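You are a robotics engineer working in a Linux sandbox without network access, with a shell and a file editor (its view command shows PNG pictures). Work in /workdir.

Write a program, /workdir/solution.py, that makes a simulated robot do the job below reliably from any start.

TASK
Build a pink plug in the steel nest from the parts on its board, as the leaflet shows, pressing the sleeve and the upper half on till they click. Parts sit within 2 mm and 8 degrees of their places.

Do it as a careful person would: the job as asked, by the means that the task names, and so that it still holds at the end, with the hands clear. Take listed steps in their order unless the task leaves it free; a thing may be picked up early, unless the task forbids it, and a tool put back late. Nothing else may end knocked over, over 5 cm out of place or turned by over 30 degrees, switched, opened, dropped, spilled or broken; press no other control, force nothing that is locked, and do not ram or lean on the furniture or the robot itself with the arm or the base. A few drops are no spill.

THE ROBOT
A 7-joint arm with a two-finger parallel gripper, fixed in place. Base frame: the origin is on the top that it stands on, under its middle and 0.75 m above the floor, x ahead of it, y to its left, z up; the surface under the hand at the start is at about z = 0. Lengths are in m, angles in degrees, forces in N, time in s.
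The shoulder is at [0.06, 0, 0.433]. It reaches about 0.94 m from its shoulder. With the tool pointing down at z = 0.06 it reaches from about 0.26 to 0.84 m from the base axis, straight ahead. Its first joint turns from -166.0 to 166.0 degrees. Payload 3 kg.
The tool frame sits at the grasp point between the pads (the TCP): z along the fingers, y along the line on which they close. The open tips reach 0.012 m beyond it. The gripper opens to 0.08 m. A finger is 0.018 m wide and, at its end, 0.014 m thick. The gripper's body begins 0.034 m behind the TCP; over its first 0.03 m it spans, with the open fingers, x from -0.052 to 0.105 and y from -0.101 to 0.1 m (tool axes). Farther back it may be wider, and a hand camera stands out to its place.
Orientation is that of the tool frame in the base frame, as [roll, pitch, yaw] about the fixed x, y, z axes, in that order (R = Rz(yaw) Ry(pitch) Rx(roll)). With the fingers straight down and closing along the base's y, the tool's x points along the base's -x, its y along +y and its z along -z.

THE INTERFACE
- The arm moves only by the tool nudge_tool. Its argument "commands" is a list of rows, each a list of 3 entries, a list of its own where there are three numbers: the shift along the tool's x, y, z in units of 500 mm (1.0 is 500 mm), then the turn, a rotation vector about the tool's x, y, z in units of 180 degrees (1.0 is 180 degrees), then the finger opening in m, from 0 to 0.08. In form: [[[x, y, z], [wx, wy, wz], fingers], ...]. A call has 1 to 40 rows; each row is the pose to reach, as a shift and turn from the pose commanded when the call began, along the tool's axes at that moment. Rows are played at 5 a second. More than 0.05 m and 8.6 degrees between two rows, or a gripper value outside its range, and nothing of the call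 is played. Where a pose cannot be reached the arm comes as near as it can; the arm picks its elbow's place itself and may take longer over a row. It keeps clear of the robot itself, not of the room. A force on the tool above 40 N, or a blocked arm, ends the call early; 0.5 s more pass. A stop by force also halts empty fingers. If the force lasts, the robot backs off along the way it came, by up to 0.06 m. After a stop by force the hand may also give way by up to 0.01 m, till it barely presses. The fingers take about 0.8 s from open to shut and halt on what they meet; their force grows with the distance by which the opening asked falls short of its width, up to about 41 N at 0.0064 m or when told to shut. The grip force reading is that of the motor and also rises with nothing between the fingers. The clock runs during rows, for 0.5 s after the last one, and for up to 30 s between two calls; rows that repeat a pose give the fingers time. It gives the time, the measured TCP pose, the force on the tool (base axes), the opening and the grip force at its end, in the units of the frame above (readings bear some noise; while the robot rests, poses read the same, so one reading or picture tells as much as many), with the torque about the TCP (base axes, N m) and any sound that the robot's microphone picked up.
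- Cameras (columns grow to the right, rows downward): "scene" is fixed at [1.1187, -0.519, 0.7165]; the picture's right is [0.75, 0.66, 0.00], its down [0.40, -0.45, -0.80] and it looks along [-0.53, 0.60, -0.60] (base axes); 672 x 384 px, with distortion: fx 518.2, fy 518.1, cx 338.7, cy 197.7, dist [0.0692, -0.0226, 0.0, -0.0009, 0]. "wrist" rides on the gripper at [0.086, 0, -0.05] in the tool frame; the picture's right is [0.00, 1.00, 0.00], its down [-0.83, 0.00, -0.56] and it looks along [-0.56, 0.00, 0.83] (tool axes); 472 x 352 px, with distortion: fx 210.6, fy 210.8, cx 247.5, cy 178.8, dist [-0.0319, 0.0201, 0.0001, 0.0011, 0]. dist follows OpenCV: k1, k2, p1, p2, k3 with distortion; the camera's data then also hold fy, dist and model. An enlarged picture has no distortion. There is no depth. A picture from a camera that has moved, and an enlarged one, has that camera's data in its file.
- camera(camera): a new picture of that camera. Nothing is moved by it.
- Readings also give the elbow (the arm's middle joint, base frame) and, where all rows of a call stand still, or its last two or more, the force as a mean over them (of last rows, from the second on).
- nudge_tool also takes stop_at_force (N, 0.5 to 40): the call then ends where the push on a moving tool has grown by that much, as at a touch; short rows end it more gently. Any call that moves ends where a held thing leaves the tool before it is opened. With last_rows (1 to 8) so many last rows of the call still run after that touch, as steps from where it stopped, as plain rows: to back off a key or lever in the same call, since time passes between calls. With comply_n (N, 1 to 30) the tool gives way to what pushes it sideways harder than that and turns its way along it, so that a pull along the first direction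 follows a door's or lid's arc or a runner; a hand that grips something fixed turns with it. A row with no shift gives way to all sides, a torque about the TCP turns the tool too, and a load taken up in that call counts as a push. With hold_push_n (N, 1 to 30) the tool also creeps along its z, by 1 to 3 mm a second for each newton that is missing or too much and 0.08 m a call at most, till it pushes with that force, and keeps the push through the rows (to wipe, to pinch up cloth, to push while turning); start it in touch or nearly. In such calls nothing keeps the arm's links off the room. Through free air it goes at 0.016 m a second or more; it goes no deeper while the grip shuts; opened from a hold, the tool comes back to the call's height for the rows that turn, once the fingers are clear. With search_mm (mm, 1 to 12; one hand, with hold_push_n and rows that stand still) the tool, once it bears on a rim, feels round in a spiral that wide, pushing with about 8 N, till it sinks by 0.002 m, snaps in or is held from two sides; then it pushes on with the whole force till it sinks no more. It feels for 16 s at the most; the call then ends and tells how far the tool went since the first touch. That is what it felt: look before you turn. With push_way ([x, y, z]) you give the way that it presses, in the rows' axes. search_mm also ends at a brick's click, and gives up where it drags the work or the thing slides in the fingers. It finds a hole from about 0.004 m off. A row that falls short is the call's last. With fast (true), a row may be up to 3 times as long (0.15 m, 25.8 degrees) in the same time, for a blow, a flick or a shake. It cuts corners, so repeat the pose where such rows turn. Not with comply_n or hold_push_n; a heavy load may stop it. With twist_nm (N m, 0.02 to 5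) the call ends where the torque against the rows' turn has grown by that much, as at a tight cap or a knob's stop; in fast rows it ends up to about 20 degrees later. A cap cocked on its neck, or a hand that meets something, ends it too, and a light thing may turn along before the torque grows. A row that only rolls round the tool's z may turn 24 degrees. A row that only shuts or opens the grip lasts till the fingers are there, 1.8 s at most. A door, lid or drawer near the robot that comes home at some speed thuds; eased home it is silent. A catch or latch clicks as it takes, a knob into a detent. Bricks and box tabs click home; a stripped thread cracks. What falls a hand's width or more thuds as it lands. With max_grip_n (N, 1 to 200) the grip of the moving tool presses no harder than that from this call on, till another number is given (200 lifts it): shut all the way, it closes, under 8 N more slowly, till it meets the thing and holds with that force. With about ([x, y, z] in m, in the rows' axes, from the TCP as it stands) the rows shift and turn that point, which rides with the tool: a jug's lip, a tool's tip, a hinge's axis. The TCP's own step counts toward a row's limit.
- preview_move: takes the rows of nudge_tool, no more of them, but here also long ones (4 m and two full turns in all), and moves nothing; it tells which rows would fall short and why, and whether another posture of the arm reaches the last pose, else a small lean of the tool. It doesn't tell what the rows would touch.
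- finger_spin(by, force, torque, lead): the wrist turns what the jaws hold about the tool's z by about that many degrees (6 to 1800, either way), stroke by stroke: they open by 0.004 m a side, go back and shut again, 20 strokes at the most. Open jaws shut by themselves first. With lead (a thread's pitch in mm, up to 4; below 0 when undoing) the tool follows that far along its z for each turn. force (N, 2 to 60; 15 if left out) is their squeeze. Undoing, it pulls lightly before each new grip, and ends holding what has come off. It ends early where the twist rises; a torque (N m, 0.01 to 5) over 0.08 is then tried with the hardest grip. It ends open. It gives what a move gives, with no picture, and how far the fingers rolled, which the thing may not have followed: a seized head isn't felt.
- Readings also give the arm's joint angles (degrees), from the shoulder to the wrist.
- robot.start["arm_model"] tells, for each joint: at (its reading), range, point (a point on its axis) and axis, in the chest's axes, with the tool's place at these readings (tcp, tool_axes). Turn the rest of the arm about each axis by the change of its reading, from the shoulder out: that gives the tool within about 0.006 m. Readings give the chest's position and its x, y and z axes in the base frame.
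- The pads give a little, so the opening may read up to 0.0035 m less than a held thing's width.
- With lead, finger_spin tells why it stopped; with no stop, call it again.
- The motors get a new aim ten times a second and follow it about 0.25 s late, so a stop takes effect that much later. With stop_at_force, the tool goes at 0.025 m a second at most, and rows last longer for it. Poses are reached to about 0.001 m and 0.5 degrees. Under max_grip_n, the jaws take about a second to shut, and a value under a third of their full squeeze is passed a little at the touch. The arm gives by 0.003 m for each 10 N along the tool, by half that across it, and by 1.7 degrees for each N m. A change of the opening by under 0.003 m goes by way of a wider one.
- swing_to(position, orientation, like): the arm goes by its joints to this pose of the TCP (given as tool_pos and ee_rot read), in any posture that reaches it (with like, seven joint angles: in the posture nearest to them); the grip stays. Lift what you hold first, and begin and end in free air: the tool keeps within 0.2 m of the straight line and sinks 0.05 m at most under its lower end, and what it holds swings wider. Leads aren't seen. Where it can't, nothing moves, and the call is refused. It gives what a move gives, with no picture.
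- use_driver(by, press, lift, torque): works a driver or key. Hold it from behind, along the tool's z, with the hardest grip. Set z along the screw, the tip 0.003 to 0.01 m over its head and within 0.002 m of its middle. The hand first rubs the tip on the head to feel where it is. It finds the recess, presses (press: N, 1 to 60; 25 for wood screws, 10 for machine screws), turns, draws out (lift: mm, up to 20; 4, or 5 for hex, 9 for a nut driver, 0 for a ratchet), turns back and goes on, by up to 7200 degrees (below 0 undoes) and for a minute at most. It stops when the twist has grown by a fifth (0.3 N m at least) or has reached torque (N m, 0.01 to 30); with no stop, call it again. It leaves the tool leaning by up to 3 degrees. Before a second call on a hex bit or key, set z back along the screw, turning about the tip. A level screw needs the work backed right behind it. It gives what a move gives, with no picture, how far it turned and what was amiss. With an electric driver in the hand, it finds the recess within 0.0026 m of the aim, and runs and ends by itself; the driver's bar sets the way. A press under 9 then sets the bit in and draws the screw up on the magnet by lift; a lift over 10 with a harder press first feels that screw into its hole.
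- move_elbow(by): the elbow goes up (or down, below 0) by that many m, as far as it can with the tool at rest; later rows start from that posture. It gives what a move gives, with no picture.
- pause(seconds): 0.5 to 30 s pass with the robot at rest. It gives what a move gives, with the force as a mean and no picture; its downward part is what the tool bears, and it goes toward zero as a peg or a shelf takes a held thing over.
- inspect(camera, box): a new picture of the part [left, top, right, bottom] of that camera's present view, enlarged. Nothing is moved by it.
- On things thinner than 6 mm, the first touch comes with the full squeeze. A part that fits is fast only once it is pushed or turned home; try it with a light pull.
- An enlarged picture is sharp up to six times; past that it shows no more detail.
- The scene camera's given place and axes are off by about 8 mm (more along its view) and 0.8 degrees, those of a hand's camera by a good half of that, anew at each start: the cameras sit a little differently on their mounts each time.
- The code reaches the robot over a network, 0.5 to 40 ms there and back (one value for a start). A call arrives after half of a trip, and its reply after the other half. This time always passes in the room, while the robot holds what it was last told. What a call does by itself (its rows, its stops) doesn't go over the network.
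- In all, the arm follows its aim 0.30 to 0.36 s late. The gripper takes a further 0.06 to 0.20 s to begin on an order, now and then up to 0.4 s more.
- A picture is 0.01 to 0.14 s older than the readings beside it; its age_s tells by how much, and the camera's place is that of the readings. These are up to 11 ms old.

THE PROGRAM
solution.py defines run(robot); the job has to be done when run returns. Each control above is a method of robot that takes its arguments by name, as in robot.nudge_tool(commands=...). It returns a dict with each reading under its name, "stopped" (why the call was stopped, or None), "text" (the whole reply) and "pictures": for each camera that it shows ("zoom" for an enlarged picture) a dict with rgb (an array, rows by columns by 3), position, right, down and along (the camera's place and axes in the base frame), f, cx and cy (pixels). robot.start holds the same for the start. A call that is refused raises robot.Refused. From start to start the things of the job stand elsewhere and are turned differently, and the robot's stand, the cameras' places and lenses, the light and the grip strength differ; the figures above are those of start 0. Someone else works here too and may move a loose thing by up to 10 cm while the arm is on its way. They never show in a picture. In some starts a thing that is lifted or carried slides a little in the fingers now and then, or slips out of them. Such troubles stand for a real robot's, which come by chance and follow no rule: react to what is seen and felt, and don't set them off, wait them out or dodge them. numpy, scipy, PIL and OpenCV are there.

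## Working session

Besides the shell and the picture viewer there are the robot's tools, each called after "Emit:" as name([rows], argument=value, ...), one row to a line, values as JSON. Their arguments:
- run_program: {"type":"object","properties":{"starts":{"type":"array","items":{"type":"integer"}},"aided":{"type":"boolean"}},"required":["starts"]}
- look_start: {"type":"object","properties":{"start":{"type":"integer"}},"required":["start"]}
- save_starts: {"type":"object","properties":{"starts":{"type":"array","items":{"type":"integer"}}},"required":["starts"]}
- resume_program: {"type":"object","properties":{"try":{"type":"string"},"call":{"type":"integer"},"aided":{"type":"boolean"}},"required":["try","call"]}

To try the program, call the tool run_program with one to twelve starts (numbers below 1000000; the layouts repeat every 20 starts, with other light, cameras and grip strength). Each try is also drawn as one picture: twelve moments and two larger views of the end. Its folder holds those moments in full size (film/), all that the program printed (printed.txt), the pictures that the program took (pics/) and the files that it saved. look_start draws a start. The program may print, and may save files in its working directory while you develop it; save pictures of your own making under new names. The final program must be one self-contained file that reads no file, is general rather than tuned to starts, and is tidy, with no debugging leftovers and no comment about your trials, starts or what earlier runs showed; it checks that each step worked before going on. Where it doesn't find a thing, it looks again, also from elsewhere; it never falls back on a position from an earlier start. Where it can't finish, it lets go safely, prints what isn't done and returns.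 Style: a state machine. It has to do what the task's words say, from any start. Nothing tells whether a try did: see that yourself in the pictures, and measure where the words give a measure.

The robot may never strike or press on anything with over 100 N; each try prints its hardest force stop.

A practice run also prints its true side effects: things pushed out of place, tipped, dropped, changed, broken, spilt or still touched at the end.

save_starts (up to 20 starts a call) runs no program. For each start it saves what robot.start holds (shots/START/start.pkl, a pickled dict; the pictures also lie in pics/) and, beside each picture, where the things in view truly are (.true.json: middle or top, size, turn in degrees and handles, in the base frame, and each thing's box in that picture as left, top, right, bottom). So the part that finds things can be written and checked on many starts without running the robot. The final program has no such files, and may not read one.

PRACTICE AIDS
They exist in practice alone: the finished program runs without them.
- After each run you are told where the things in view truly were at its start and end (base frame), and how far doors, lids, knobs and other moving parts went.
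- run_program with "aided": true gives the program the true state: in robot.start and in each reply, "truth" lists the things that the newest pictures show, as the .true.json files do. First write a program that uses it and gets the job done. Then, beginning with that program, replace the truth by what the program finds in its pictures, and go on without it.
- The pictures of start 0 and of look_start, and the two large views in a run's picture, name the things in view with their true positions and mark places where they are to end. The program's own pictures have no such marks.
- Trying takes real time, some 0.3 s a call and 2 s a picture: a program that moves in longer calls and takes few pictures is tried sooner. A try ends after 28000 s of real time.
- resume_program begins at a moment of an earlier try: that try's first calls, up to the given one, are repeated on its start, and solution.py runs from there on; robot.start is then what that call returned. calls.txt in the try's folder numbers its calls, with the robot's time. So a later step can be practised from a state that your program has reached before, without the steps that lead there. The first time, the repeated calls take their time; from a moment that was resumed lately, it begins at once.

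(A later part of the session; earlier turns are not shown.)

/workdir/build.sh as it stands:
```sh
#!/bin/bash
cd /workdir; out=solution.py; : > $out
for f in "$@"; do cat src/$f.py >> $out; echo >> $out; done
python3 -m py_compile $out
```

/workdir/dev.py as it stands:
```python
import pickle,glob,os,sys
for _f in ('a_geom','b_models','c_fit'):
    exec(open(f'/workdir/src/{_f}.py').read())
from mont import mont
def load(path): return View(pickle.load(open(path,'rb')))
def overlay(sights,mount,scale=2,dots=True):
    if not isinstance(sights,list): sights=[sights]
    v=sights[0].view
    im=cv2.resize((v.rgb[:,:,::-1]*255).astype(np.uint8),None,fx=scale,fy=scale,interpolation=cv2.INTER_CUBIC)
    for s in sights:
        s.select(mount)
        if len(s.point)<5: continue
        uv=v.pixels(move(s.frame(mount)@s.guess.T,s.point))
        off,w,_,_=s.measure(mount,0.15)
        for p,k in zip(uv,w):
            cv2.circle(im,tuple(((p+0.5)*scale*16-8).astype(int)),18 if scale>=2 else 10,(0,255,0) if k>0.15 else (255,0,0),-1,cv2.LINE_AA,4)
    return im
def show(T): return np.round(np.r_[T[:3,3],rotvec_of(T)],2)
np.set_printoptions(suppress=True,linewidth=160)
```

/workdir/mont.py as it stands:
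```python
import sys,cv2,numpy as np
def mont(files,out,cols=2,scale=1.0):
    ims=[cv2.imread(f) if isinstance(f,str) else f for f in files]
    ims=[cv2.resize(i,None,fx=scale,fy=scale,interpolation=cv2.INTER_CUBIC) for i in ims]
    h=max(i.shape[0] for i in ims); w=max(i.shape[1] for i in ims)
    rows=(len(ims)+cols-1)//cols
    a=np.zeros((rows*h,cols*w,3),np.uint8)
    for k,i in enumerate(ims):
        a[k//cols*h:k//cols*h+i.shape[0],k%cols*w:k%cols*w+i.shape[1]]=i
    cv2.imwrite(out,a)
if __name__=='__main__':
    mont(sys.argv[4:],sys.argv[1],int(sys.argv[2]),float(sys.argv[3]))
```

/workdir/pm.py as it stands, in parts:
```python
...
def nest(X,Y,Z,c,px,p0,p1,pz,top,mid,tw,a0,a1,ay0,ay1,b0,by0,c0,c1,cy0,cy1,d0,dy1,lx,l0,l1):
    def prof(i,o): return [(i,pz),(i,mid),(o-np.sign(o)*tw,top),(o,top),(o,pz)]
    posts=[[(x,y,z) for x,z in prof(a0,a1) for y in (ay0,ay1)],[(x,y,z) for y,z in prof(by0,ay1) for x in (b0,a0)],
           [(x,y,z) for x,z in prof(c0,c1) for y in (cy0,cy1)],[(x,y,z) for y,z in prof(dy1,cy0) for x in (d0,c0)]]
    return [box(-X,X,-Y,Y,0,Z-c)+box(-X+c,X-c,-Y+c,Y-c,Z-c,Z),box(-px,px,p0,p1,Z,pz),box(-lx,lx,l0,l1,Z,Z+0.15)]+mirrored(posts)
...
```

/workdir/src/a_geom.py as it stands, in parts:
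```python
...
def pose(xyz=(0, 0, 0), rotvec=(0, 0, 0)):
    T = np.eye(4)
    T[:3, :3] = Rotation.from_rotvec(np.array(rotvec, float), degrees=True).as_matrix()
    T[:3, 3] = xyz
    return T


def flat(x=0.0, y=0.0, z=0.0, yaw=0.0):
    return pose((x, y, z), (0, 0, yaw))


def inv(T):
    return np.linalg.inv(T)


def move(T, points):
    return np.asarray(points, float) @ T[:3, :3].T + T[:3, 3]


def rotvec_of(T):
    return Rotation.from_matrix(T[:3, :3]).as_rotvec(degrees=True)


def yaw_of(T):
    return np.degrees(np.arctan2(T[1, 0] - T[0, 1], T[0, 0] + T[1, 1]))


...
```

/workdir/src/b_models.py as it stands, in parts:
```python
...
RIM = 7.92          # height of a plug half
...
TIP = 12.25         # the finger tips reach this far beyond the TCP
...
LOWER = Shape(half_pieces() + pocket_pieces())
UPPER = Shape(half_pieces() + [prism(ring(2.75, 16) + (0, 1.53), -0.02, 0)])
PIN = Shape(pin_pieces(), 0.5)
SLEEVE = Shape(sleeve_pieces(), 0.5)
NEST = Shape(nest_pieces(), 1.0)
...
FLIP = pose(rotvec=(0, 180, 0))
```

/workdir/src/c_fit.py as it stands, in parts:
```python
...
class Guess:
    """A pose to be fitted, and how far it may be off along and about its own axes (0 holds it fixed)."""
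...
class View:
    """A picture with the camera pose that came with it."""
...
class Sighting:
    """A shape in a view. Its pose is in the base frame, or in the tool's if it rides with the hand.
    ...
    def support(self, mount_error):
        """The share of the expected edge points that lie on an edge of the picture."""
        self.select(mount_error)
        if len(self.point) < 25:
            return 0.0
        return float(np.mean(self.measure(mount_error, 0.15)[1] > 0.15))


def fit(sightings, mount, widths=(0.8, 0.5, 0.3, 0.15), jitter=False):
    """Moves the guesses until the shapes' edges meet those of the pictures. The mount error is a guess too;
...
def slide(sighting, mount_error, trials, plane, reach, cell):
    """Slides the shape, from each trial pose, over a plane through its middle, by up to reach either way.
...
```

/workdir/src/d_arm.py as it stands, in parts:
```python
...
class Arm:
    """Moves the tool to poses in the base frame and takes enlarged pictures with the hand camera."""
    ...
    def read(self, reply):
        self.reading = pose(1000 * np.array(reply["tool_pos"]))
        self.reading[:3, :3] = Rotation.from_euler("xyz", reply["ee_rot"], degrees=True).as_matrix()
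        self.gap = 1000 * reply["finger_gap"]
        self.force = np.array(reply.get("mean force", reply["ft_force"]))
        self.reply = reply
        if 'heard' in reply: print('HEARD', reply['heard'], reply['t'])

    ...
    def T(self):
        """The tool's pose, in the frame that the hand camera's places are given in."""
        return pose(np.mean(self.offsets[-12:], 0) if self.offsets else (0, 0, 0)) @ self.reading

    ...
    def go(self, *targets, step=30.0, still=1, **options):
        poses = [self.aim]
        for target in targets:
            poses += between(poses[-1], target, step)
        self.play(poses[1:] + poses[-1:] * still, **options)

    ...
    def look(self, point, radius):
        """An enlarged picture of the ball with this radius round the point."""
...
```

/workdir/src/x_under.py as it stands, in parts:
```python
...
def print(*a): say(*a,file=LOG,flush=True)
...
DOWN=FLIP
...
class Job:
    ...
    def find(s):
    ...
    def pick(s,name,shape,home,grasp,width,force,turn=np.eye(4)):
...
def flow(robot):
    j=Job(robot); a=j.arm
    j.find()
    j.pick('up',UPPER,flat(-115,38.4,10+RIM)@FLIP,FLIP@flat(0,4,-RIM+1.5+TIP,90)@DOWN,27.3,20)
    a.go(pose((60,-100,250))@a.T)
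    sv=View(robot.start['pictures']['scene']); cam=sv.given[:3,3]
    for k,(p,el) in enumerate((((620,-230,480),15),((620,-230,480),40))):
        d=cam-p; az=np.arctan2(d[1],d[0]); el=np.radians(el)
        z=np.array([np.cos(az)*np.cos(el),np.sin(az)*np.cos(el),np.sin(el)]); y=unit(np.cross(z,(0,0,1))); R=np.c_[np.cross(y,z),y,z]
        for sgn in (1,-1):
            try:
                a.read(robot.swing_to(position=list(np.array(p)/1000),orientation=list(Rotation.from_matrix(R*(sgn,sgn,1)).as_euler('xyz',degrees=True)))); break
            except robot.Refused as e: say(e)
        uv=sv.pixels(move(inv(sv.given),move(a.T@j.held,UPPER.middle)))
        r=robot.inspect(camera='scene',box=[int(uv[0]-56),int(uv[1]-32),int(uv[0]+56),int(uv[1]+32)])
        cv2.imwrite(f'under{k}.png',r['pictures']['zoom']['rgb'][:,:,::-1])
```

Emit:
run_program(starts=[0])

```text
start 0: the program ran to its end; ended at 29 s after 23 calls; force stops 0; side effects: none; picture: runs/014_start0/film.png
truly, at the start (base frame, m): lower plug half middle [0.345, 0.044, 0.023], turned 0.0 degrees; terminal pin middle [0.556, 0.036, 0.024], turned 0.0 degrees; terminal pin middle [0.598, 0.036, 0.024], turned 0.0 degrees; cord sleeve middle [0.575, 0.105, 0.024], turned 0.0 degrees; upper plug half middle [0.345, 0.109, 0.023], turned 0.0 degrees; steel plug nest middle [0.46, 0.07, 0.027], turned 0.0 degrees; plug work board middle [0.46, 0.07, 0.011], turned 0.0 degrees
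truly, at the end (base frame, m): lower plug half middle [0.345, 0.044, 0.023], turned 0.0 degrees; terminal pin middle [0.556, 0.036, 0.024], turned 0.0 degrees; terminal pin middle [0.598, 0.036, 0.024], turned 0.0 degrees; cord sleeve middle [0.575, 0.105, 0.024], turned 0.0 degrees; upper plug half middle [0.345, 0.108, 0.023], turned 0.0 degrees; steel plug nest middle [0.46, 0.07, 0.027], turned 0.0 degrees; plug work board middle [0.46, 0.07, 0.011], turned 0.0 degrees; yellow screwdriver middle [0.395, 0.404, 0.008], turned 4.0 degrees; plug pin middle [0.484, 0.386, 0.002], turned -122.0 degrees; plug pin middle [0.468, 0.396, 0.002], turned 81.0 degrees; plug cover middle [0.544, 0.449, 0.004], turned 150.0 degrees; remote control middle [-0.02, 0.278, 0.011], turned -2.0 degrees; carton lock tab middle [0.28, 0.523, 0.053], turned to 165.0 degrees (shut 0.0, open 120.0); socket box middle [0.642, 0.4, 0.019], turned 28.0 degrees; wide carton flap middle [0.148, 0.501, 0.091], turned to 214.0 degrees (shut 0.0, open 120.0)
truly, parts that move: carton lock tab turns from 0 (shut) to 120 (open) degrees: 165 at the start, 165 to 165 on the way, 165 at the end; wide carton flap turns from 0 (shut) to 120 (open) degrees: 214 at the start, 214 to 214 on the way, 214 at the end
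trouble not held up
```

```bash
cd /workdir && python3 mont.py v.png 1 1.6 runs/014_start0/under*.png
```

```text
[ WARN:0@0.006] global loadsave.cpp:275 findDecoder imread_('runs/014_start0/under*.png'): can't open/read file: check file path/integrity
Traceback (most recent call last):
  File "/workdir/mont.py", line 12, in <module>
    mont(sys.argv[4:],sys.argv[1],int(sys.argv[2]),float(sys.argv[3]))
    ~~~~^^^^^^^^^^^^^^^^^^^^^^^^^^^^^^^^^^^^^^^^^^^^^^^^^^^^^^^^^^^^^^
  File "/workdir/mont.py", line 4, in mont
    ims=[cv2.resize(i,None,fx=scale,fy=scale,interpolation=cv2.INTER_CUBIC) for i in ims]
         ~~~~~~~~~~^^^^^^^^^^^^^^^^^^^^^^^^^^^^^^^^^^^^^^^^^^^^^^^^^^^^^^^^
cv2.error: OpenCV(4.12.0) /io/opencv/modules/imgproc/src/resize.cpp:4208: error: (-215:Assertion failed) !ssize.empty() in function 'resize'
```

View /workdir/v.png

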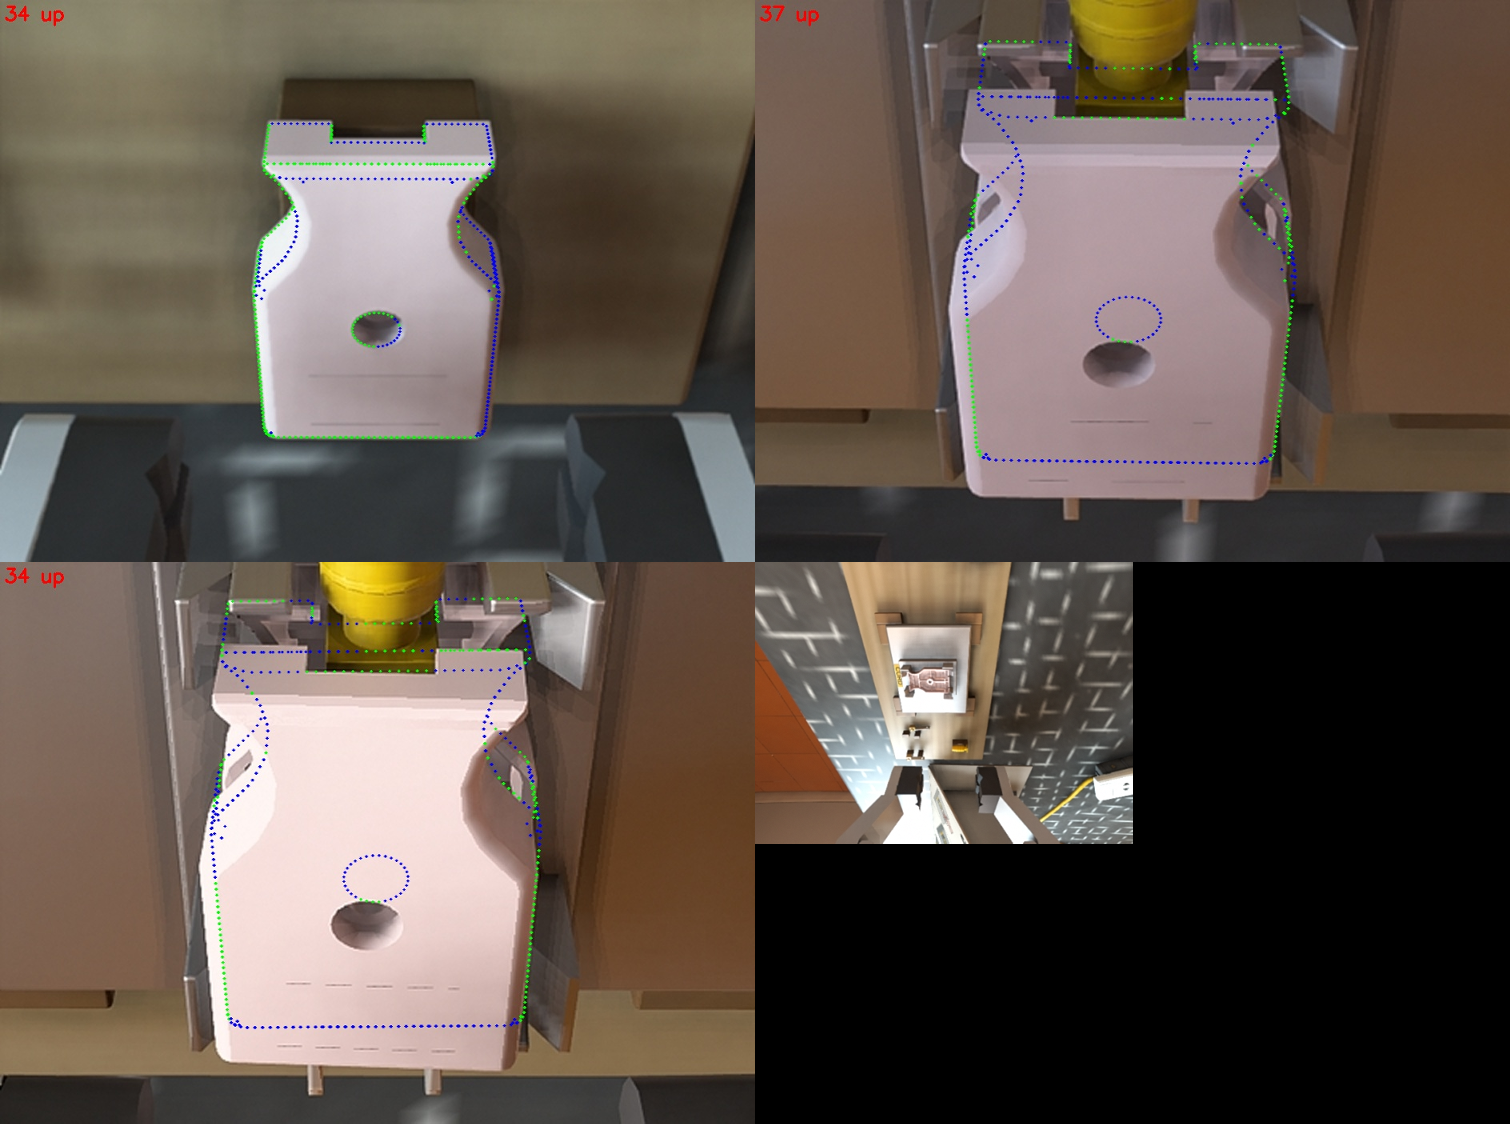

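```bash
cd /workdir && tail -n 9 runs/014_start0/log.txt | cut -c1-170; sed -n '8,20p' runs/014_start0/calls.txt | tr '\n' ';'
```

```text
up at [-115.     38.34   17.88   -0.07  180.     -0.  ] 0.73
up at [-114.8    38.23   17.67   -0.03  180.     -0.  ] 0.68
  settle 1 [ 0.31 -0.46 -0.24]
 pre [ 0.31 -0.46 -0.24  0.12 -0.16 -0.03] [0.2 0.3 0.3]
 grip 27.2 20.2 [-0.11  0.09 -0.04]
   STOP 19 stopped in row 3: the held thing left the tool; the commanded pose is now the measured one
 lifted 0.0 12.3 [ 0.5 -0.5  0.2]
 held [-0.61 -0.24  0.01  1.23  0.94  1.47] 0.18
TROUBLE not held up
8 12.6 s nudge_tool;9 16.1 s nudge_tool;10 16.1 s inspect;11 18.6 s nudge_tool;12 18.6 s inspect;13 20.2 s nudge_tool;14 20.2 s inspect;15 21.4 s nudge_tool;16 22.9 s nudge_tool;17 24.8 s nudge_tool;18 26.0 s nudge_tool;19 27.1 s nudge_tool;20 27.1 s inspect;
```

```bash
cd /workdir && python3 - <<'E'
s=open('src/x_under.py').read()
s=s.replace("""    j.find()
    j.pick('up',UPPER,flat(-115,38.4,10+RIM)@FLIP,FLIP@flat(0,4,-RIM+1.5+TIP,90)@DOWN,27.3,20)
""","""    data=[]; insp=robot.inspect
    def spy(**k):
        r=insp(**k); data.append(dict(pic=r['pictures']['zoom'],reading=a.reading.copy(),aim=a.aim.copy(),gap=a.gap,tag=tag[0],joints=a.reply['joint angles'])); pickle.dump(data,open('data.pkl','wb')); return r
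    tag=['cal']; robot.inspect=spy
    j.find(); Nn=j.nest.T
    for nm,P,yaws in (('nest',(0,0,25),(90,0)),('low',(-115,-26,14),(0,90)),('up',(-115,39,14),(90,)),('pin',(96,-35,14),(0,)),('slv',(115,35,14),(0,))):
        for yaw in yaws:
            for z in (95,55):
                tag[0]=nm; a.go(Nn@flat(P[0],P[1],max(z,95),yaw)@DOWN,Nn@flat(P[0],P[1],z,yaw)@DOWN,still=2); a.look(move(Nn,P),36 if nm=='nest' else 28)
        a.go(pose((0,0,30))@a.aim)
    a.go(Nn@flat(15,0,70)@DOWN,still=2); tag[0]='step'; C=a.aim.copy(); cmd=np.zeros(3)
    for d in [(0.4,0,0)]*8+[(0,0.4,0)]*8+[(0,0,0.4)]*6:
        a.read(robot.nudge_tool(commands=[[list(np.array(d)*(-1,1,-1)/500),[0,0,0],0.03]]*3)); cmd+=d; a.aim=pose(cmd)@C; a.look(move(Nn,(0,0,25)),36)
    robot.inspect=insp
    for k in range(3):
        try: j.pick('up',UPPER,flat(-115,38.4,10+RIM)@FLIP,FLIP@flat(0,4,-RIM+1.5+TIP,90)@DOWN,27.3,20); break
        except Trouble: pass
""")
open('src/x_under.py','w').write(s)
E
./build.sh a_geom b_models c_fit d_arm x_under
```

```text
(no output)
```

Emit:
run_program(starts=[6,8])

```text
start 6: the program ran to its end; ended at 112 s after 109 calls; force stops 0; side effects: pk upper is still touched; picture: runs/015_start6/film.png
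truly, at the start (base frame, m): lower plug half middle [0.345, 0.044, 0.023], turned 0.0 degrees; terminal pin middle [0.556, 0.036, 0.024], turned 0.0 degrees; terminal pin middle [0.598, 0.036, 0.024], turned 0.0 degrees; cord sleeve middle [0.575, 0.105, 0.024], turned 0.0 degrees; upper plug half middle [0.345, 0.109, 0.023], turned 0.0 degrees; steel plug nest middle [0.46, 0.07, 0.027], turned 0.0 degrees; plug work board middle [0.46, 0.07, 0.011], turned 0.0 degrees; plug pin middle [0.484, 0.386, 0.002], turned -122.0 degrees; plug pin middle [0.468, 0.396, 0.002], turned 81.0 degrees
truly, at the end (base frame, m): lower plug half middle [0.345, 0.044, 0.023], turned 0.0 degrees; terminal pin middle [0.556, 0.036, 0.024], turned 0.0 degrees; terminal pin middle [0.598, 0.036, 0.024], turned 0.0 degrees; cord sleeve middle [0.575, 0.105, 0.024], turned 0.0 degrees; upper plug half middle [0.628, -0.234, 0.487], turned 65.0 degrees
truly, parts that move: carton lock tab turns from 0 (shut) to 120 (open) degrees: 165 at the start, 165 to 165 on the way, 165 at the end; wide carton flap turns from 0 (shut) to 120 (open) degrees: 214 at the start, 214 to 214 on the way, 214 at the end
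it found no way there; nothing moved
it found no way there; nothing moved
done

start 8: the program ran to its end; ended at 120 s after 118 calls; force stops 0; side effects: pk upper is still touched; picture: runs/015_start8/film.png
truly, at the start (base frame, m): lower plug half middle [0.345, 0.044, 0.023], turned 0.0 degrees; terminal pin middle [0.556, 0.036, 0.024], turned 0.0 degrees; terminal pin middle [0.598, 0.036, 0.024], turned 0.0 degrees; cord sleeve middle [0.575, 0.105, 0.024], turned 0.0 degrees; upper plug half middle [0.345, 0.109, 0.023], turned 0.0 degrees; steel plug nest middle [0.46, 0.07, 0.027], turned 0.0 degrees; plug work board middle [0.46, 0.07, 0.011], turned 0.0 degrees; stripped lead end middle [0.454, 0.357, 0.003], turned 15.0 degrees; plug pin middle [0.484, 0.386, 0.002], turned -122.0 degrees; plug pin middle [0.468, 0.396, 0.002], turned 81.0 degrees; yellow screwdriver middle [0.395, 0.404, 0.008], turned 4.0 degrees; case screw middle [0.547, 0.409, 0.002], turned 140.0 degrees; socket box middle [0.642, 0.4, 0.019], turned 28.0 degrees; plug cover middle [0.544, 0.449, 0.004], turned 150.0 degrees
truly, at the end (base frame, m): lower plug half middle [0.345, 0.044, 0.023], turned 0.0 degrees; terminal pin middle [0.556, 0.036, 0.024], turned 0.0 degrees; terminal pin middle [0.598, 0.036, 0.024], turned 0.0 degrees; cord sleeve middle [0.575, 0.105, 0.024], turned 0.0 degrees; upper plug half middle [0.402, 0.008, 0.32], turned 0.0 degrees; steel plug nest middle [0.46, 0.07, 0.027], turned 0.0 degrees; plug work board middle [0.46, 0.07, 0.011], turned 0.0 degrees
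it found no way there; nothing moved
it found no way there; nothing moved
it found no way there; nothing moved
it found no way there; nothing moved
done
```

```bash
cd /workdir && python3 mont.py v.png 1 1.5 runs/015_start6/under*.png; cat > t8.py <<'E'
from dev import *
for st in (6,8):
    D=pickle.load(open(f'runs/015_start{st}/data.pkl','rb'))
    L=open(f'runs/015_start{st}/log.txt').read().split('\n')
    import re
    l=[x for x in L if x.startswith('90 ')][0]; nums=[float(x) for x in re.findall(r'-?\d+\.\d*',l)][1:]
    M=pose(nums[:3],nums[3:6]); N=pose(nums[6:9],nums[9:12]); print(st,l)
    true={'nest':(NEST,flat(460,70,9)),'low':(LOWER,flat(345,44,19)),'up':(UPPER,flat(345,109,26.92)@FLIP),'pin':(PIN,flat(556,35.8,19)),'slv':(SLEEVE,flat(575,105,23.8))}
    true['step']=true['nest']; W0=None
    for d in D[5:]:
        v=View(d['pic']); sh,T=true[d['tag']]
        g=Guess(T,(3,3,3,0,0,2)); s=Sighting(v,sh,g)
        f=slide(s,M,[pose((0,0,z))@T for z in (-1,0,1)],pose(move(T,sh.middle)),5,0.3); g.T=g.prior=f[0][1]
        fit([s],Guess(M),(0.6,0.4,0.3,0.2,0.15,0.15))
        tool=v.tool(M)
        if d['tag']!='step': print(d['tag'],'tool',tool[:3,3].round(),round(yaw_of(tool@FLIP)),'err',(g.T[:3,3]-T[:3,3]).round(2),round(yaw_of(g.T@inv(T)),2),round(s.support(M),2),'cam-read',(tool-d['reading'])[:3,3].round(2),rotvec_of(tool@inv(d['reading'])).round(2))
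        else:
            W=T@inv(g.T)@tool
            if W0 is None: W0=W;A0=d['aim']; R=[]
            R.append(np.r_[(d['aim']-A0)[:3,3],(W-W0)[:3,3],(d['reading']-W)[:3,3],(tool-W)[:3,3]])
    R=np.array(R); print('sd reading',R[:,6:9].std(0).round(2),'sd cam',R[:,9:].std(0).round(2))
    last=None
    for r in R:
        if last is None or np.abs(r[3:6]-last).max()>0.15: print(r[:3].round(1),r[3:6].round(2),end=' | '); last=r[3:6]
    print()
E
python3 t8.py
```

```text
6 90 0.3 mount [-0.87  1.42 -2.47  0.33 -0.01  0.14] nest [460.16  69.18   7.93  -0.1   -0.16   0.38] 0.75
nest tool [458.  70. 104.] 90 err [-0.33 -1.31  0.01] 0.53 0.85 cam-read [ 0.14 -0.75 -0.05] [-0.06  0.04  0.04]
nest tool [462.  71.  62.] 90 err [-0.52 -1.09  0.15] 0.5 0.75 cam-read [-0.43 -0.63 -0.02] [-0.05  0.03  0.03]
nest tool [461.  69. 102.] 0 err [-0.27 -0.21 -0.17] 0.41 0.83 cam-read [-0.16 -0.55  0.08] [0.02 0.02 0.07]
nest tool [460.  68.  63.] 0 err [ 0.69 -0.88 -0.97] 0.42 0.59 cam-read [-0.17 -0.77 -0.05] [-0.06  0.07  0.09]
low tool [345.  44. 106.] 0 err [-0.9  -0.74 -0.09] 0.44 0.81 cam-read [-0.21 -0.54 -0.05] [0.   0.   0.03]
low tool [346.  43.  62.] 0 err [-0.48 -1.15 -0.17] 0.36 0.83 cam-read [-0.14 -0.66  0.01] [-0.02  0.03  0.03]
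low tool [344.  41. 101.] 90 err [-0.38 -1.83 -0.08] 0.45 0.89 cam-read [-0.16 -0.7  -0.22] [-0.08  0.    0.06]
low tool [344.  42.  64.] 90 err [-0.43 -1.72  0.02] 0.42 0.9 cam-read [-0.33 -0.88 -0.01] [-0.01  0.05  0.12]
up tool [347. 107. 102.] 91 err [-0.42 -2.75  0.92] 0.4 0.79 cam-read [ 0.   -0.82  0.03] [-0.05  0.03  0.01]
up tool [345. 105.  61.] 90 err [-0.26 -2.59  0.44] 0.43 0.7 cam-read [-0.14 -0.91 -0.24] [-0.09 -0.02  0.01]
pin tool [556.  37. 105.] 0 err [-1.11 -0.82  0.27] 0.32 0.91 cam-read [-0.09 -0.48 -0.12] [-0.01 -0.02 -0.01]
pin tool [558.  35.  60.] 0 err [-0.37 -0.97 -0.25] 0.38 0.9 cam-read [ 0.2  -0.43 -0.21] [-0.04  0.04  0.04]
slv tool [574. 104. 104.] 1 err [-1.08 -0.62  0.69] 0.18 0.95 cam-read [-0.28 -0.6   0.17] [-0.01 -0.01  0.06]
slv tool [575. 103.  63.] 1 err [-0.67 -0.92  0.1 ] 0.01 0.92 cam-read [-0.1  -0.63 -0.18] [-0.07  0.05  0.11]
sd reading [0.13 0.19 0.11] sd cam [0.09 0.11 0.08]
[0. 0. 0.] [0. 0. 0.] | [0.4 0.  0. ] [-0.05  1.43  0.99] | [0.8 0.  0. ] [0.04 0.01 1.95] | [2. 0. 0.] [0.73 0.78 2.94] | [2.8 0.  0. ] [1.51 1.45 2.68] | [2.8 0.4 0. ] [0.67 2.22 3.9 ] | [2.8 0.8 0. ] [1.41 2.95 3.74] | [2.8 1.2 0. ] [2.1  2.24 3.68] | [2.8 1.6 0. ] [1.42 2.93 3.64] | [2.8 2.4 0. ] [1.37 2.93 2.58] | [2.8 2.8 0. ] [1.38 4.32 2.47] | [2.8 3.2 0.4] [2.23 5.01 3.42] | [2.8 3.2 0.8] [2.07 5.05 3.5 ] | [2.8 3.2 1.6] [0.95 4.83 4.22] | [2.8 3.2 2.4] [1.63 4.21 5.36] | 
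8 90 0.37 mount [-0.4   0.67 -2.27  0.47 -0.36  0.05] nest [459.75  70.29   8.92   0.11  -0.14   0.03] 0.9
nest tool [458.  72. 105.] 90 err [-0.41  0.39  0.14] 0.06 0.88 cam-read [-0.56  0.35 -0.15] [ 0.07 -0.12  0.05]
nest tool [460.  70.  63.] 90 err [-0.55  0.05 -0.16] 0.02 0.82 cam-read [-0.6  -0.11 -0.25] [ 0.06 -0.15  0.07]
nest tool [460.  71. 103.] 0 err [-0.42  0.26  0.29] 0.03 0.85 cam-read [-0.72  0.22  0.35] [ 0.06 -0.13  0.05]
nest tool [459.  71.  63.] 0 err [-0.44  0.16 -0.13] 0.04 0.67 cam-read [-0.62  0.05 -0.09] [ 0.06 -0.1  -0.02]
low tool [345.  43. 105.] 0 err [-0.36 -0.17  0.04] 0.08 0.83 cam-read [-0.7   0.04  0.04] [ 0.06 -0.12 -0.03]
low tool [345.  44.  63.] 0 err [-0.12 -0.17 -0.01] 0.08 0.84 cam-read [-0.53  0.43  0.3 ] [ 0.05 -0.1  -0.03]
low tool [343.  45. 104.] 90 err [-0.36 -0.02 -0.13] 0.04 0.87 cam-read [-0.39  0.41 -0.11] [ 0.02 -0.15  0.04]
low tool [345.  46.  63.] 90 err [-0.72 -0.08 -0.16] 0.06 0.87 cam-read [-0.59  0.5  -0.13] [ 0.01 -0.13  0.03]
up tool [341. 108. 103.] 90 err [-0.51 -0.75  0.34] 0.08 0.72 cam-read [-0.61  0.22 -0.1 ] [ 0.04 -0.15  0.05]
up tool [345. 110.  65.] 90 err [-0.41 -0.49  0.32] 0.06 0.71 cam-read [-0.7   0.22  0.31] [ 0.04 -0.16  0.05]
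pin tool [555.  36. 105.] 0 err [-0.34 -0.22 -0.22] 0.12 0.91 cam-read [-0.71  0.19  0.12] [-0.   -0.11 -0.04]
pin tool [557.  35.  64.] 0 err [-0.44 -0.21 -0.17] 0.23 0.91 cam-read [-0.51  0.11  0.02] [ 0.01 -0.11 -0.03]
slv tool [573. 105. 102.] 0 err [-0.97 -0.19  1.05] 0.08 0.95 cam-read [-0.64  0.17  0.4 ] [ 0.   -0.13  0.04]
slv tool [577. 105.  64.] 0 err [-0.78 -0.15  0.35] 0.1 0.93 cam-read [-0.6   0.09  0.04] [ 0.02 -0.13  0.05]
sd reading [0.1  0.08 0.09] sd cam [0.13 0.12 0.11]
[0. 0. 0.] [0. 0. 0.] | [0.8 0.  0. ] [ 0.2  -0.91 -0.04] | [1.2 0.  0. ] [ 0.21 -0.91  0.95] | [1.6 0.  0. ] [ 0.84 -0.1   0.9 ] | [2.4 0.  0. ] [ 0.82 -0.12 -0.16] | [2.8 0.  0. ] [ 1.72 -0.76  0.88] | [2.8 0.4 0. ] [ 1.62 -0.71  1.81] | [2.8 0.8 0. ] [ 2.14 -0.27  0.99] | [2.8 2.  0. ] [1.34 0.35 1.05] | [2.8 2.4 0. ] [1.22 1.32 0.91] | [2.8 2.8 0. ] [1.82 2.05 0.79] | [2.8 3.2 0.4] [2.21 2.66 2.46] | [2.8 3.2 1.2] [1.39 3.26 2.4 ] | [2.8 3.2 2.4] [1.4  3.23 3.39] | 
```

View /workdir/v.png

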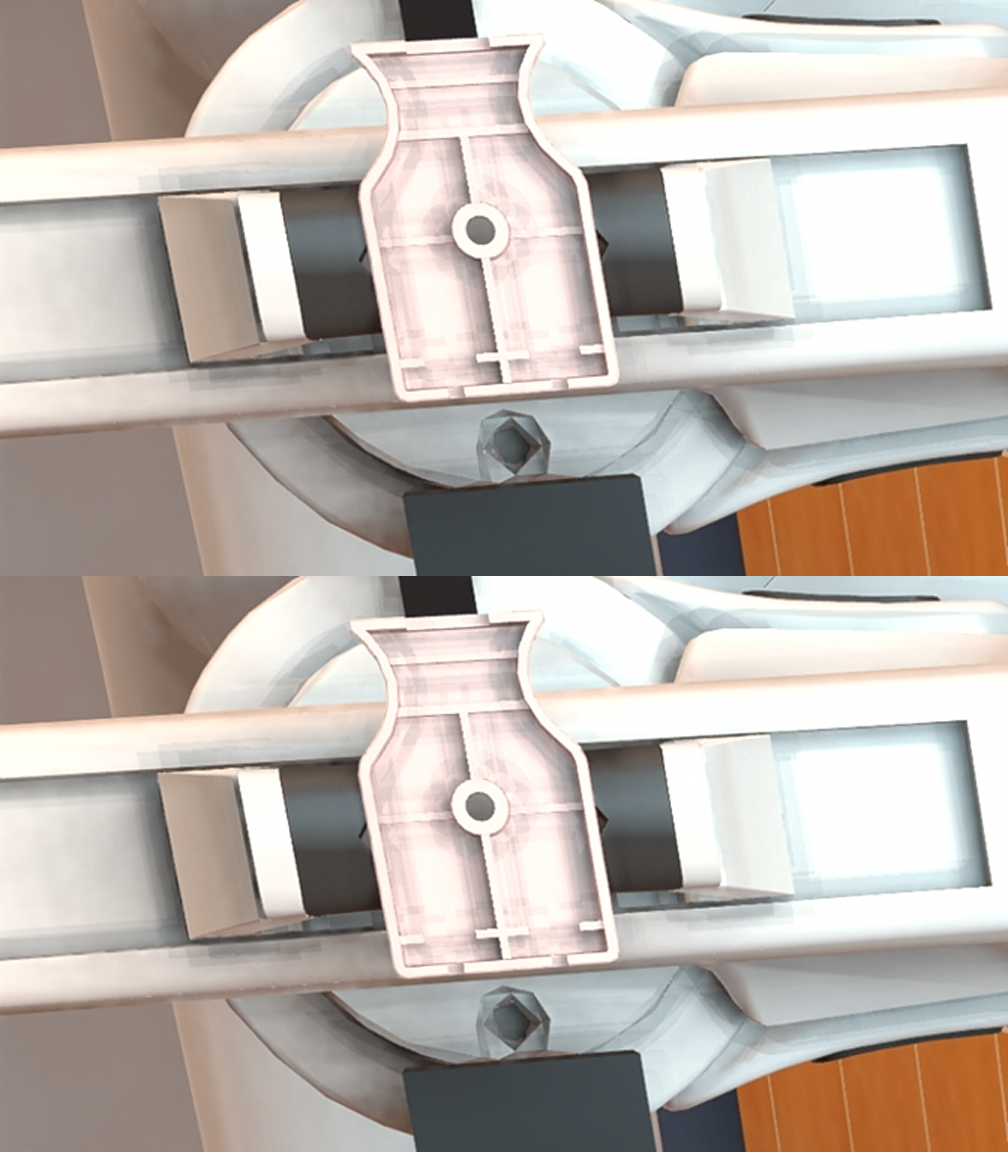

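```bash
cd /workdir && cat > src/x_small.py <<'E'
np.set_printoptions(suppress=True,linewidth=250)
def run(robot):
    a=Arm(robot); f=open('log.txt','w')
    a.go(flat(460,70,310)@FLIP,flat(460,70,90)@FLIP,still=3)
    T0=a.T; C=np.zeros(3)
    def seq(tag,calls,**kw):
        nonlocal C; out=[]
        for path in calls:
            a.read(robot.nudge_tool(commands=[[list(np.array(p)*(-1,1,-1)/500),[0,0,0],0.08] for p in path],**kw)); C=C+path[-1]
            out.append(a.T[:3,3]-T0[:3,3]-C)
        print(tag,file=f); print(np.array(out).T.round(1),file=f,flush=True)
    Z=(0,0,0)
    seq('still',[[Z]*3]*6)
    seq('tiny',[[(0.1*s,0,0)]*3 for s in (1,-1)*10])
    seq('still',[[Z]*3]*4)
    seq('big',[[(0,0,30*s)]*3 for s in (1,-1)*8])
    seq('big long still',[[(0,0,30*s)]*12 for s in (1,-1)*6])
    seq('hop',[[(0,0,3),(0,0,1),Z,Z]]*16)
    seq('down1',[[(0,0,-1)]*3]*16)
    seq('slow',[[(0,0,0.4*k*s) for k in range(1,13)]+[(0,0,4.8*s)] for s in (1,-1)*6])
    seq('slow stop',[[(0,0,0.4*k*s) for k in range(1,13)]+[(0,0,4.8*s)] for s in (1,-1)*6],stop_at_force=8)
    seq('comply',[[(0,0,0.4*k*s) for k in range(1,13)]+[(0,0,4.8*s)] for s in (1,-1)*6],comply_n=5)
    seq('one row',[[(0.1*s,0,0)] for s in (1,-1)*8])
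E
./build.sh a_geom b_models c_fit d_arm x_small
```

```text
(no output)
```

Emit:
run_program(starts=[6,7])

```text
start 6: the program ran to its end; ended at 274 s after 143 calls; force stops 0; side effects: none; picture: runs/016_start6/film.png
truly, at the start (base frame, m): lower plug half middle [0.345, 0.044, 0.023], turned 0.0 degrees; terminal pin middle [0.556, 0.036, 0.024], turned 0.0 degrees; terminal pin middle [0.598, 0.036, 0.024], turned 0.0 degrees; cord sleeve middle [0.575, 0.105, 0.024], turned 0.0 degrees; upper plug half middle [0.345, 0.109, 0.023], turned 0.0 degrees; steel plug nest middle [0.46, 0.07, 0.027], turned 0.0 degrees; plug work board middle [0.46, 0.07, 0.011], turned 0.0 degrees; plug pin middle [0.484, 0.386, 0.002], turned -122.0 degrees; plug pin middle [0.468, 0.396, 0.002], turned 81.0 degrees
truly, at the end (base frame, m): lower plug half middle [0.345, 0.044, 0.023], turned 0.0 degrees; terminal pin middle [0.556, 0.036, 0.024], turned 0.0 degrees; terminal pin middle [0.598, 0.036, 0.024], turned 0.0 degrees; cord sleeve middle [0.575, 0.105, 0.024], turned 0.0 degrees; upper plug half middle [0.345, 0.109, 0.023], turned 0.0 degrees; steel plug nest middle [0.46, 0.07, 0.027], turned 0.0 degrees; plug work board middle [0.46, 0.07, 0.011], turned 0.0 degrees; yellow screwdriver middle [0.395, 0.404, 0.008], turned 4.0 degrees; socket box middle [0.642, 0.4, 0.019], turned 28.0 degrees; plug leaflet middle [0.859, 0.18, 0.133], turned 6.0 degrees

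start 7: the program ran to its end; ended at 270 s after 143 calls; force stops 0; side effects: none; picture: runs/016_start7/film.png
truly, at the start (base frame, m): lower plug half middle [0.345, 0.044, 0.023], turned 0.0 degrees; terminal pin middle [0.556, 0.036, 0.024], turned 0.0 degrees; terminal pin middle [0.598, 0.036, 0.024], turned 0.0 degrees; cord sleeve middle [0.575, 0.105, 0.024], turned 0.0 degrees; upper plug half middle [0.345, 0.109, 0.023], turned 0.0 degrees; steel plug nest middle [0.46, 0.07, 0.027], turned 0.0 degrees; plug work board middle [0.46, 0.07, 0.011], turned 0.0 degrees; stripped lead end middle [0.454, 0.357, 0.003], turned 15.0 degrees; plug pin middle [0.484, 0.386, 0.002], turned -122.0 degrees; plug pin middle [0.468, 0.396, 0.002], turned 81.0 degrees; yellow screwdriver middle [0.395, 0.404, 0.008], turned 4.0 degrees; socket box middle [0.642, 0.4, 0.019], turned 28.0 degrees; plug cover middle [0.544, 0.449, 0.004], turned 150.0 degrees
truly, at the end (base frame, m): lower plug half middle [0.345, 0.044, 0.023], turned 0.0 degrees; terminal pin middle [0.556, 0.036, 0.024], turned 0.0 degrees; terminal pin middle [0.598, 0.036, 0.024], turned 0.0 degrees; cord sleeve middle [0.575, 0.105, 0.024], turned 0.0 degrees; upper plug half middle [0.345, 0.109, 0.023], turned 0.0 degrees; steel plug nest middle [0.46, 0.07, 0.027], turned 0.0 degrees; plug work board middle [0.46, 0.07, 0.011], turned 0.0 degrees; yellow screwdriver middle [0.395, 0.404, 0.008], turned 4.0 degrees; socket box middle [0.642, 0.4, 0.019], turned 28.0 degrees; plug leaflet middle [0.847, 0.197, 0.133], turned 0.0 degrees
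```

```bash
cd /workdir && cat runs/016_start6/log.txt runs/016_start7/log.txt | tr -s ' '
```

```text
still
[[0. 0. 0. 0. 0. 0.]
 [0. 0. 0. 0. 0. 0.]
 [0. 0. 0. 0. 0. 0.]]
tiny
[[ 0.6 1.3 1.2 1.3 1.2 1.3 1.2 1.3 1.2 1.3 1.2 1.3 1.2 1.3 1.2 1.3 1.7 1.9 1.8 1.9]
 [-0.8 -0.2 -0.2 -0.2 -0.2 -0.2 -0.2 -0.2 -0.2 -0.2 -0.2 -0.2 -0.2 -0.2 -0.2 -0.2 0.6 0.6 0.6 0.6]
 [-0.8 -1.9 -1.9 -1.9 -1.9 -1.9 -1.9 -1.9 -1.9 -1.9 -1.9 -1.9 -1.9 -1.9 -1.9 -1.9 -2.1 -2. -2. -2. ]]
still
[[ 1.9 1.9 1.9 1.9]
 [ 0.6 0.6 0.6 0.6]
 [-2. -2. -2. -2. ]]
big
[[ 1.7 1.5 -0.5 0.6 2.3 0.3 1.6 0.5 2.1 1.6 3.8 2.5 2.4 0.5 1.2 1. ]
 [ 0.2 -0.7 2.2 1.7 -0.5 -1. -0.9 -0.8 -0.1 0.5 0. 0. 1. 2. 1.4 -0.7]
 [-2.7 -1.9 2. 0.6 -0.4 -0.4 -0.9 -2.7 -3.8 -2.8 -1.6 -1.6 -1.3 -2.6 -2.9 -2. ]]
big long still
[[ 3.4 3.9 3.2 3.5 3.2 2.7 3.7 3.3 3.1 4.3 2.5 2.2]
 [-1.7 -1.3 0. 0.1 0.1 -1.9 -2.1 -3. -3. -1.5 -2.2 -2.6]
 [-3.8 -1.6 -1.4 -1.9 -2.2 -1.7 -1.5 -2.5 -1. -3.3 -2.4 -4.5]]
hop
[[ 1.4 0.7 0.6 2. 2.1 0.8 1. 1.1 1.2 1.4 1.6 2.4 1.4 0.7 1.5 2.5]
 [-0.7 -1.1 -1.1 0.3 0.2 0.9 -0.5 -0.5 1. 1. 0.2 -0.2 -0.9 1. 0.2 1.2]
 [-2.7 -1.9 -1.8 -1.5 -2.2 -1.5 -1.9 -2. -2.1 -2.2 -2.1 -1.3 -2.4 -1.6 -1.7 -2. ]]
down1
[[ 1.3 1.5 1.4 1.6 1.4 2.8 1.2 1.9 2.1 1.4 1.5 0.9 0.6 1.5 1.4 1.4]
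 [ 0.2 0.4 0.4 0.5 0.5 0.3 0.7 -0.3 1.2 0.6 0.6 1.3 1.5 0.7 0.6 0.6]
 [-2. -1.9 -0.9 -2.2 -2.1 -2.4 -2.3 -2.4 -2.7 -2.4 -1.4 -1.7 -1.8 -1.7 -2. -1. ]]
slow
[[ 1.1 2.4 2. 2.1 1.6 1.4 1.6 0.9 0.7 2.3 0.5 1.3]
 [ 0.1 0. 0.6 0.6 -0.1 -0.2 0. 0.4 -0.3 0.2 -0.2 0.7]
 [-1.7 -1.9 -2.3 -2.6 -2. -1.3 -2. -1.4 -1.2 -1.7 -1.6 -1.8]]
slow stop
[[ 1.2 1.8 2.2 2.3 1.4 1.4 1.5 0.5 2.4 1.3 1.2 0.4]
 [ 0.7 0.1 1.6 -0.5 0.3 0.2 0.3 1. 0.9 0.1 -0.2 0.5]
 [-2. -1.8 -2.3 -2.7 -2.4 -2. -2.7 -2.2 -1.6 -1.2 -1.7 -2. ]]
comply
[[ 0.5 0.4 0.7 1.1 0.3 0.9 1. 0.9 1.1 0.8 1. 0.8]
 [ 0.2 0.4 0.6 -0.1 0.7 -0.2 0. -0.1 0.1 0. -0.1 0. ]
 [-2.9 -2.3 -1.9 -2.8 -2.3 -2.1 -2.4 -1.9 -2.8 -2.4 -1.9 -2.8]]
one row
[[ 0.7 0.8 0.7 0.8 1.5 1.6 1.5 1.6 1.5 1.6 0.8 0.9 0.8 0.9 0.8 0.9]
 [ 0. 0. 0. 0. 0.9 0.9 0.9 0.9 0.9 0.9 1.7 1.6 1.6 1.6 1.6 1.6]
 [-2.7 -2.7 -2.7 -2.7 -2.9 -2.9 -2.9 -2.9 -2.9 -2.9 -2.6 -2.6 -2.6 -2.6 -2.6 -2.6]]
still
[[0.1 0.1 0.1 0.1 0.1 0.1]
 [0. 0. 0. 0. 0. 0. ]
 [0.1 0.1 0.1 0.1 0.1 0.1]]
tiny
[[ 0. 0.1 0.7 0.8 0.5 0.6 0.5 0.3 0.1 0.2 0.1 0.2 0.2 0.3 0.1 0.7 0.6 0.7 0. 0.1]
 [ 0. 0. -0.5 -0.5 0.8 0.8 0.8 0. 0. 0. 0. 0. 0. 0. 0. 0.8 0.8 0.8 0. 0. ]
 [ 0.1 0.1 0.1 0.2 0.8 0.8 0.8 0.9 0.9 0.9 0.9 0.9 0.9 0.9 0.9 0.7 0.7 0.7 0.7 0.7]]
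still
[[0.1 0.1 0.1 0.1]
 [0. 0. 0. 0. ]
 [0.7 0.7 0.7 0.7]]
big
[[ 0.4 0.3 1.4 1.3 0.8 0.1 0.1 0. 0. -0.5 -1. -0.5 0.1 -1.1 -0.3 -0.4]
 [ 0.1 -0.4 -0.3 0.4 0. 0.3 0. 0.3 -0.4 0.1 -0.3 -0.4 -0.7 0.8 2. 1.1]
 [ 2.6 2.8 1.9 1.8 2. 1.8 2.4 1.6 1.4 1.2 0.1 0.7 0.3 0.2 -0.1 0.1]]
big long still
[[-0.5 -0.9 0.2 1.5 0.5 -0.4 0. -0.6 -0.1 -0.3 -0.8 -1.2]
 [ 1. 0.4 0.1 -0.4 0. 0. -0.6 0.1 -0.9 -1.5 -0.3 0.5]
 [ 0.8 1.7 1.9 1. 1.3 0.9 0.6 1.7 0.6 0.9 2.7 1.8]]
hop
[[-0.8 0. 1.2 -0.2 -0.1 0.6 0.6 0.6 0.4 0.9 0.1 0.2 0.2 0.6 -0.2 -0.4]
 [-0.6 0.2 0.3 0.1 0.1 -0.3 -0.3 -0.3 -0.2 0.4 -0.4 -0.2 -0.2 0.5 -0.4 1. ]
 [ 1.6 1.7 1.5 1.1 1.1 1. 0.9 0.6 0.6 0.4 0.5 1.1 1. 1.4 1.2 0.9]]
down1
[[0.4 0.2 0.2 0.2 0.1 0.5 0.5 0.3 0.3 0.3 0.1 0.8 0.9 0.1 0.3 0.2]
 [0.2 0.4 0.3 0.5 0.4 0.4 0.4 0.4 0.6 0.5 0.5 1.3 1.3 0.5 0.6 0.6]
 [0.7 0.6 1.6 0.7 0.7 0.7 1.8 1.8 1.7 1.7 1.7 1.5 1.6 1.4 1.3 1.2]]
slow
[[-0.8 0.5 0.3 0.4 0.1 0. 0.3 0.1 0. 0.1 0.5 0.4]
 [ 0.2 0.6 -0.4 0.5 -0.6 -0.4 -0.2 -0.5 -0.3 -0.1 0.3 0.3]
 [ 1.3 1.5 1. 0.5 0.7 1.3 0.4 0.8 1.4 1. 1.5 2.3]]
slow stop
[[-0.1 0.1 0.5 0.7 -0.2 -0.1 0.5 0. 0.6 -0.2 0.1 -0.2]
 [-0.7 0.2 0.3 -0.3 -0.5 -0.2 -0.1 0.1 0.1 -0.4 -0.4 -0.1]
 [ 0.3 1.1 1.1 0.4 1.7 0.8 0.8 0.4 0.4 0.7 0.2 0.9]]
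comply
[[ 0.2 0. 0.1 0. -0.3 -0.2 0. -0.1 0.1 -0.1 0.2 0. ]
 [-0.2 -0.1 0.4 0.3 -0.3 -0.5 -0.1 -0.2 -0.1 -0.2 -0.1 0.1]
 [ 1.1 1.7 1.1 1.6 0.8 1.6 0.9 1.4 1.5 1.1 1.5 0.9]]
one row
[[-0.1 0. -0.1 0. -0.1 0. -0.1 0.7 0.6 0.4 0.3 0.4 0.3 0.4 0.3 0.4]
 [ 0.1 0.1 0.1 0.1 0.1 0.1 0.1 -0.5 -0.4 0.1 -0.1 -0.1 -0.1 -0.1 -0.1 -0.1]
 [ 1. 1. 1. 1. 1. 1. 1. 0.8 0.8 2. 1.8 1.8 1.8 1.8 1.8 1.8]]
```

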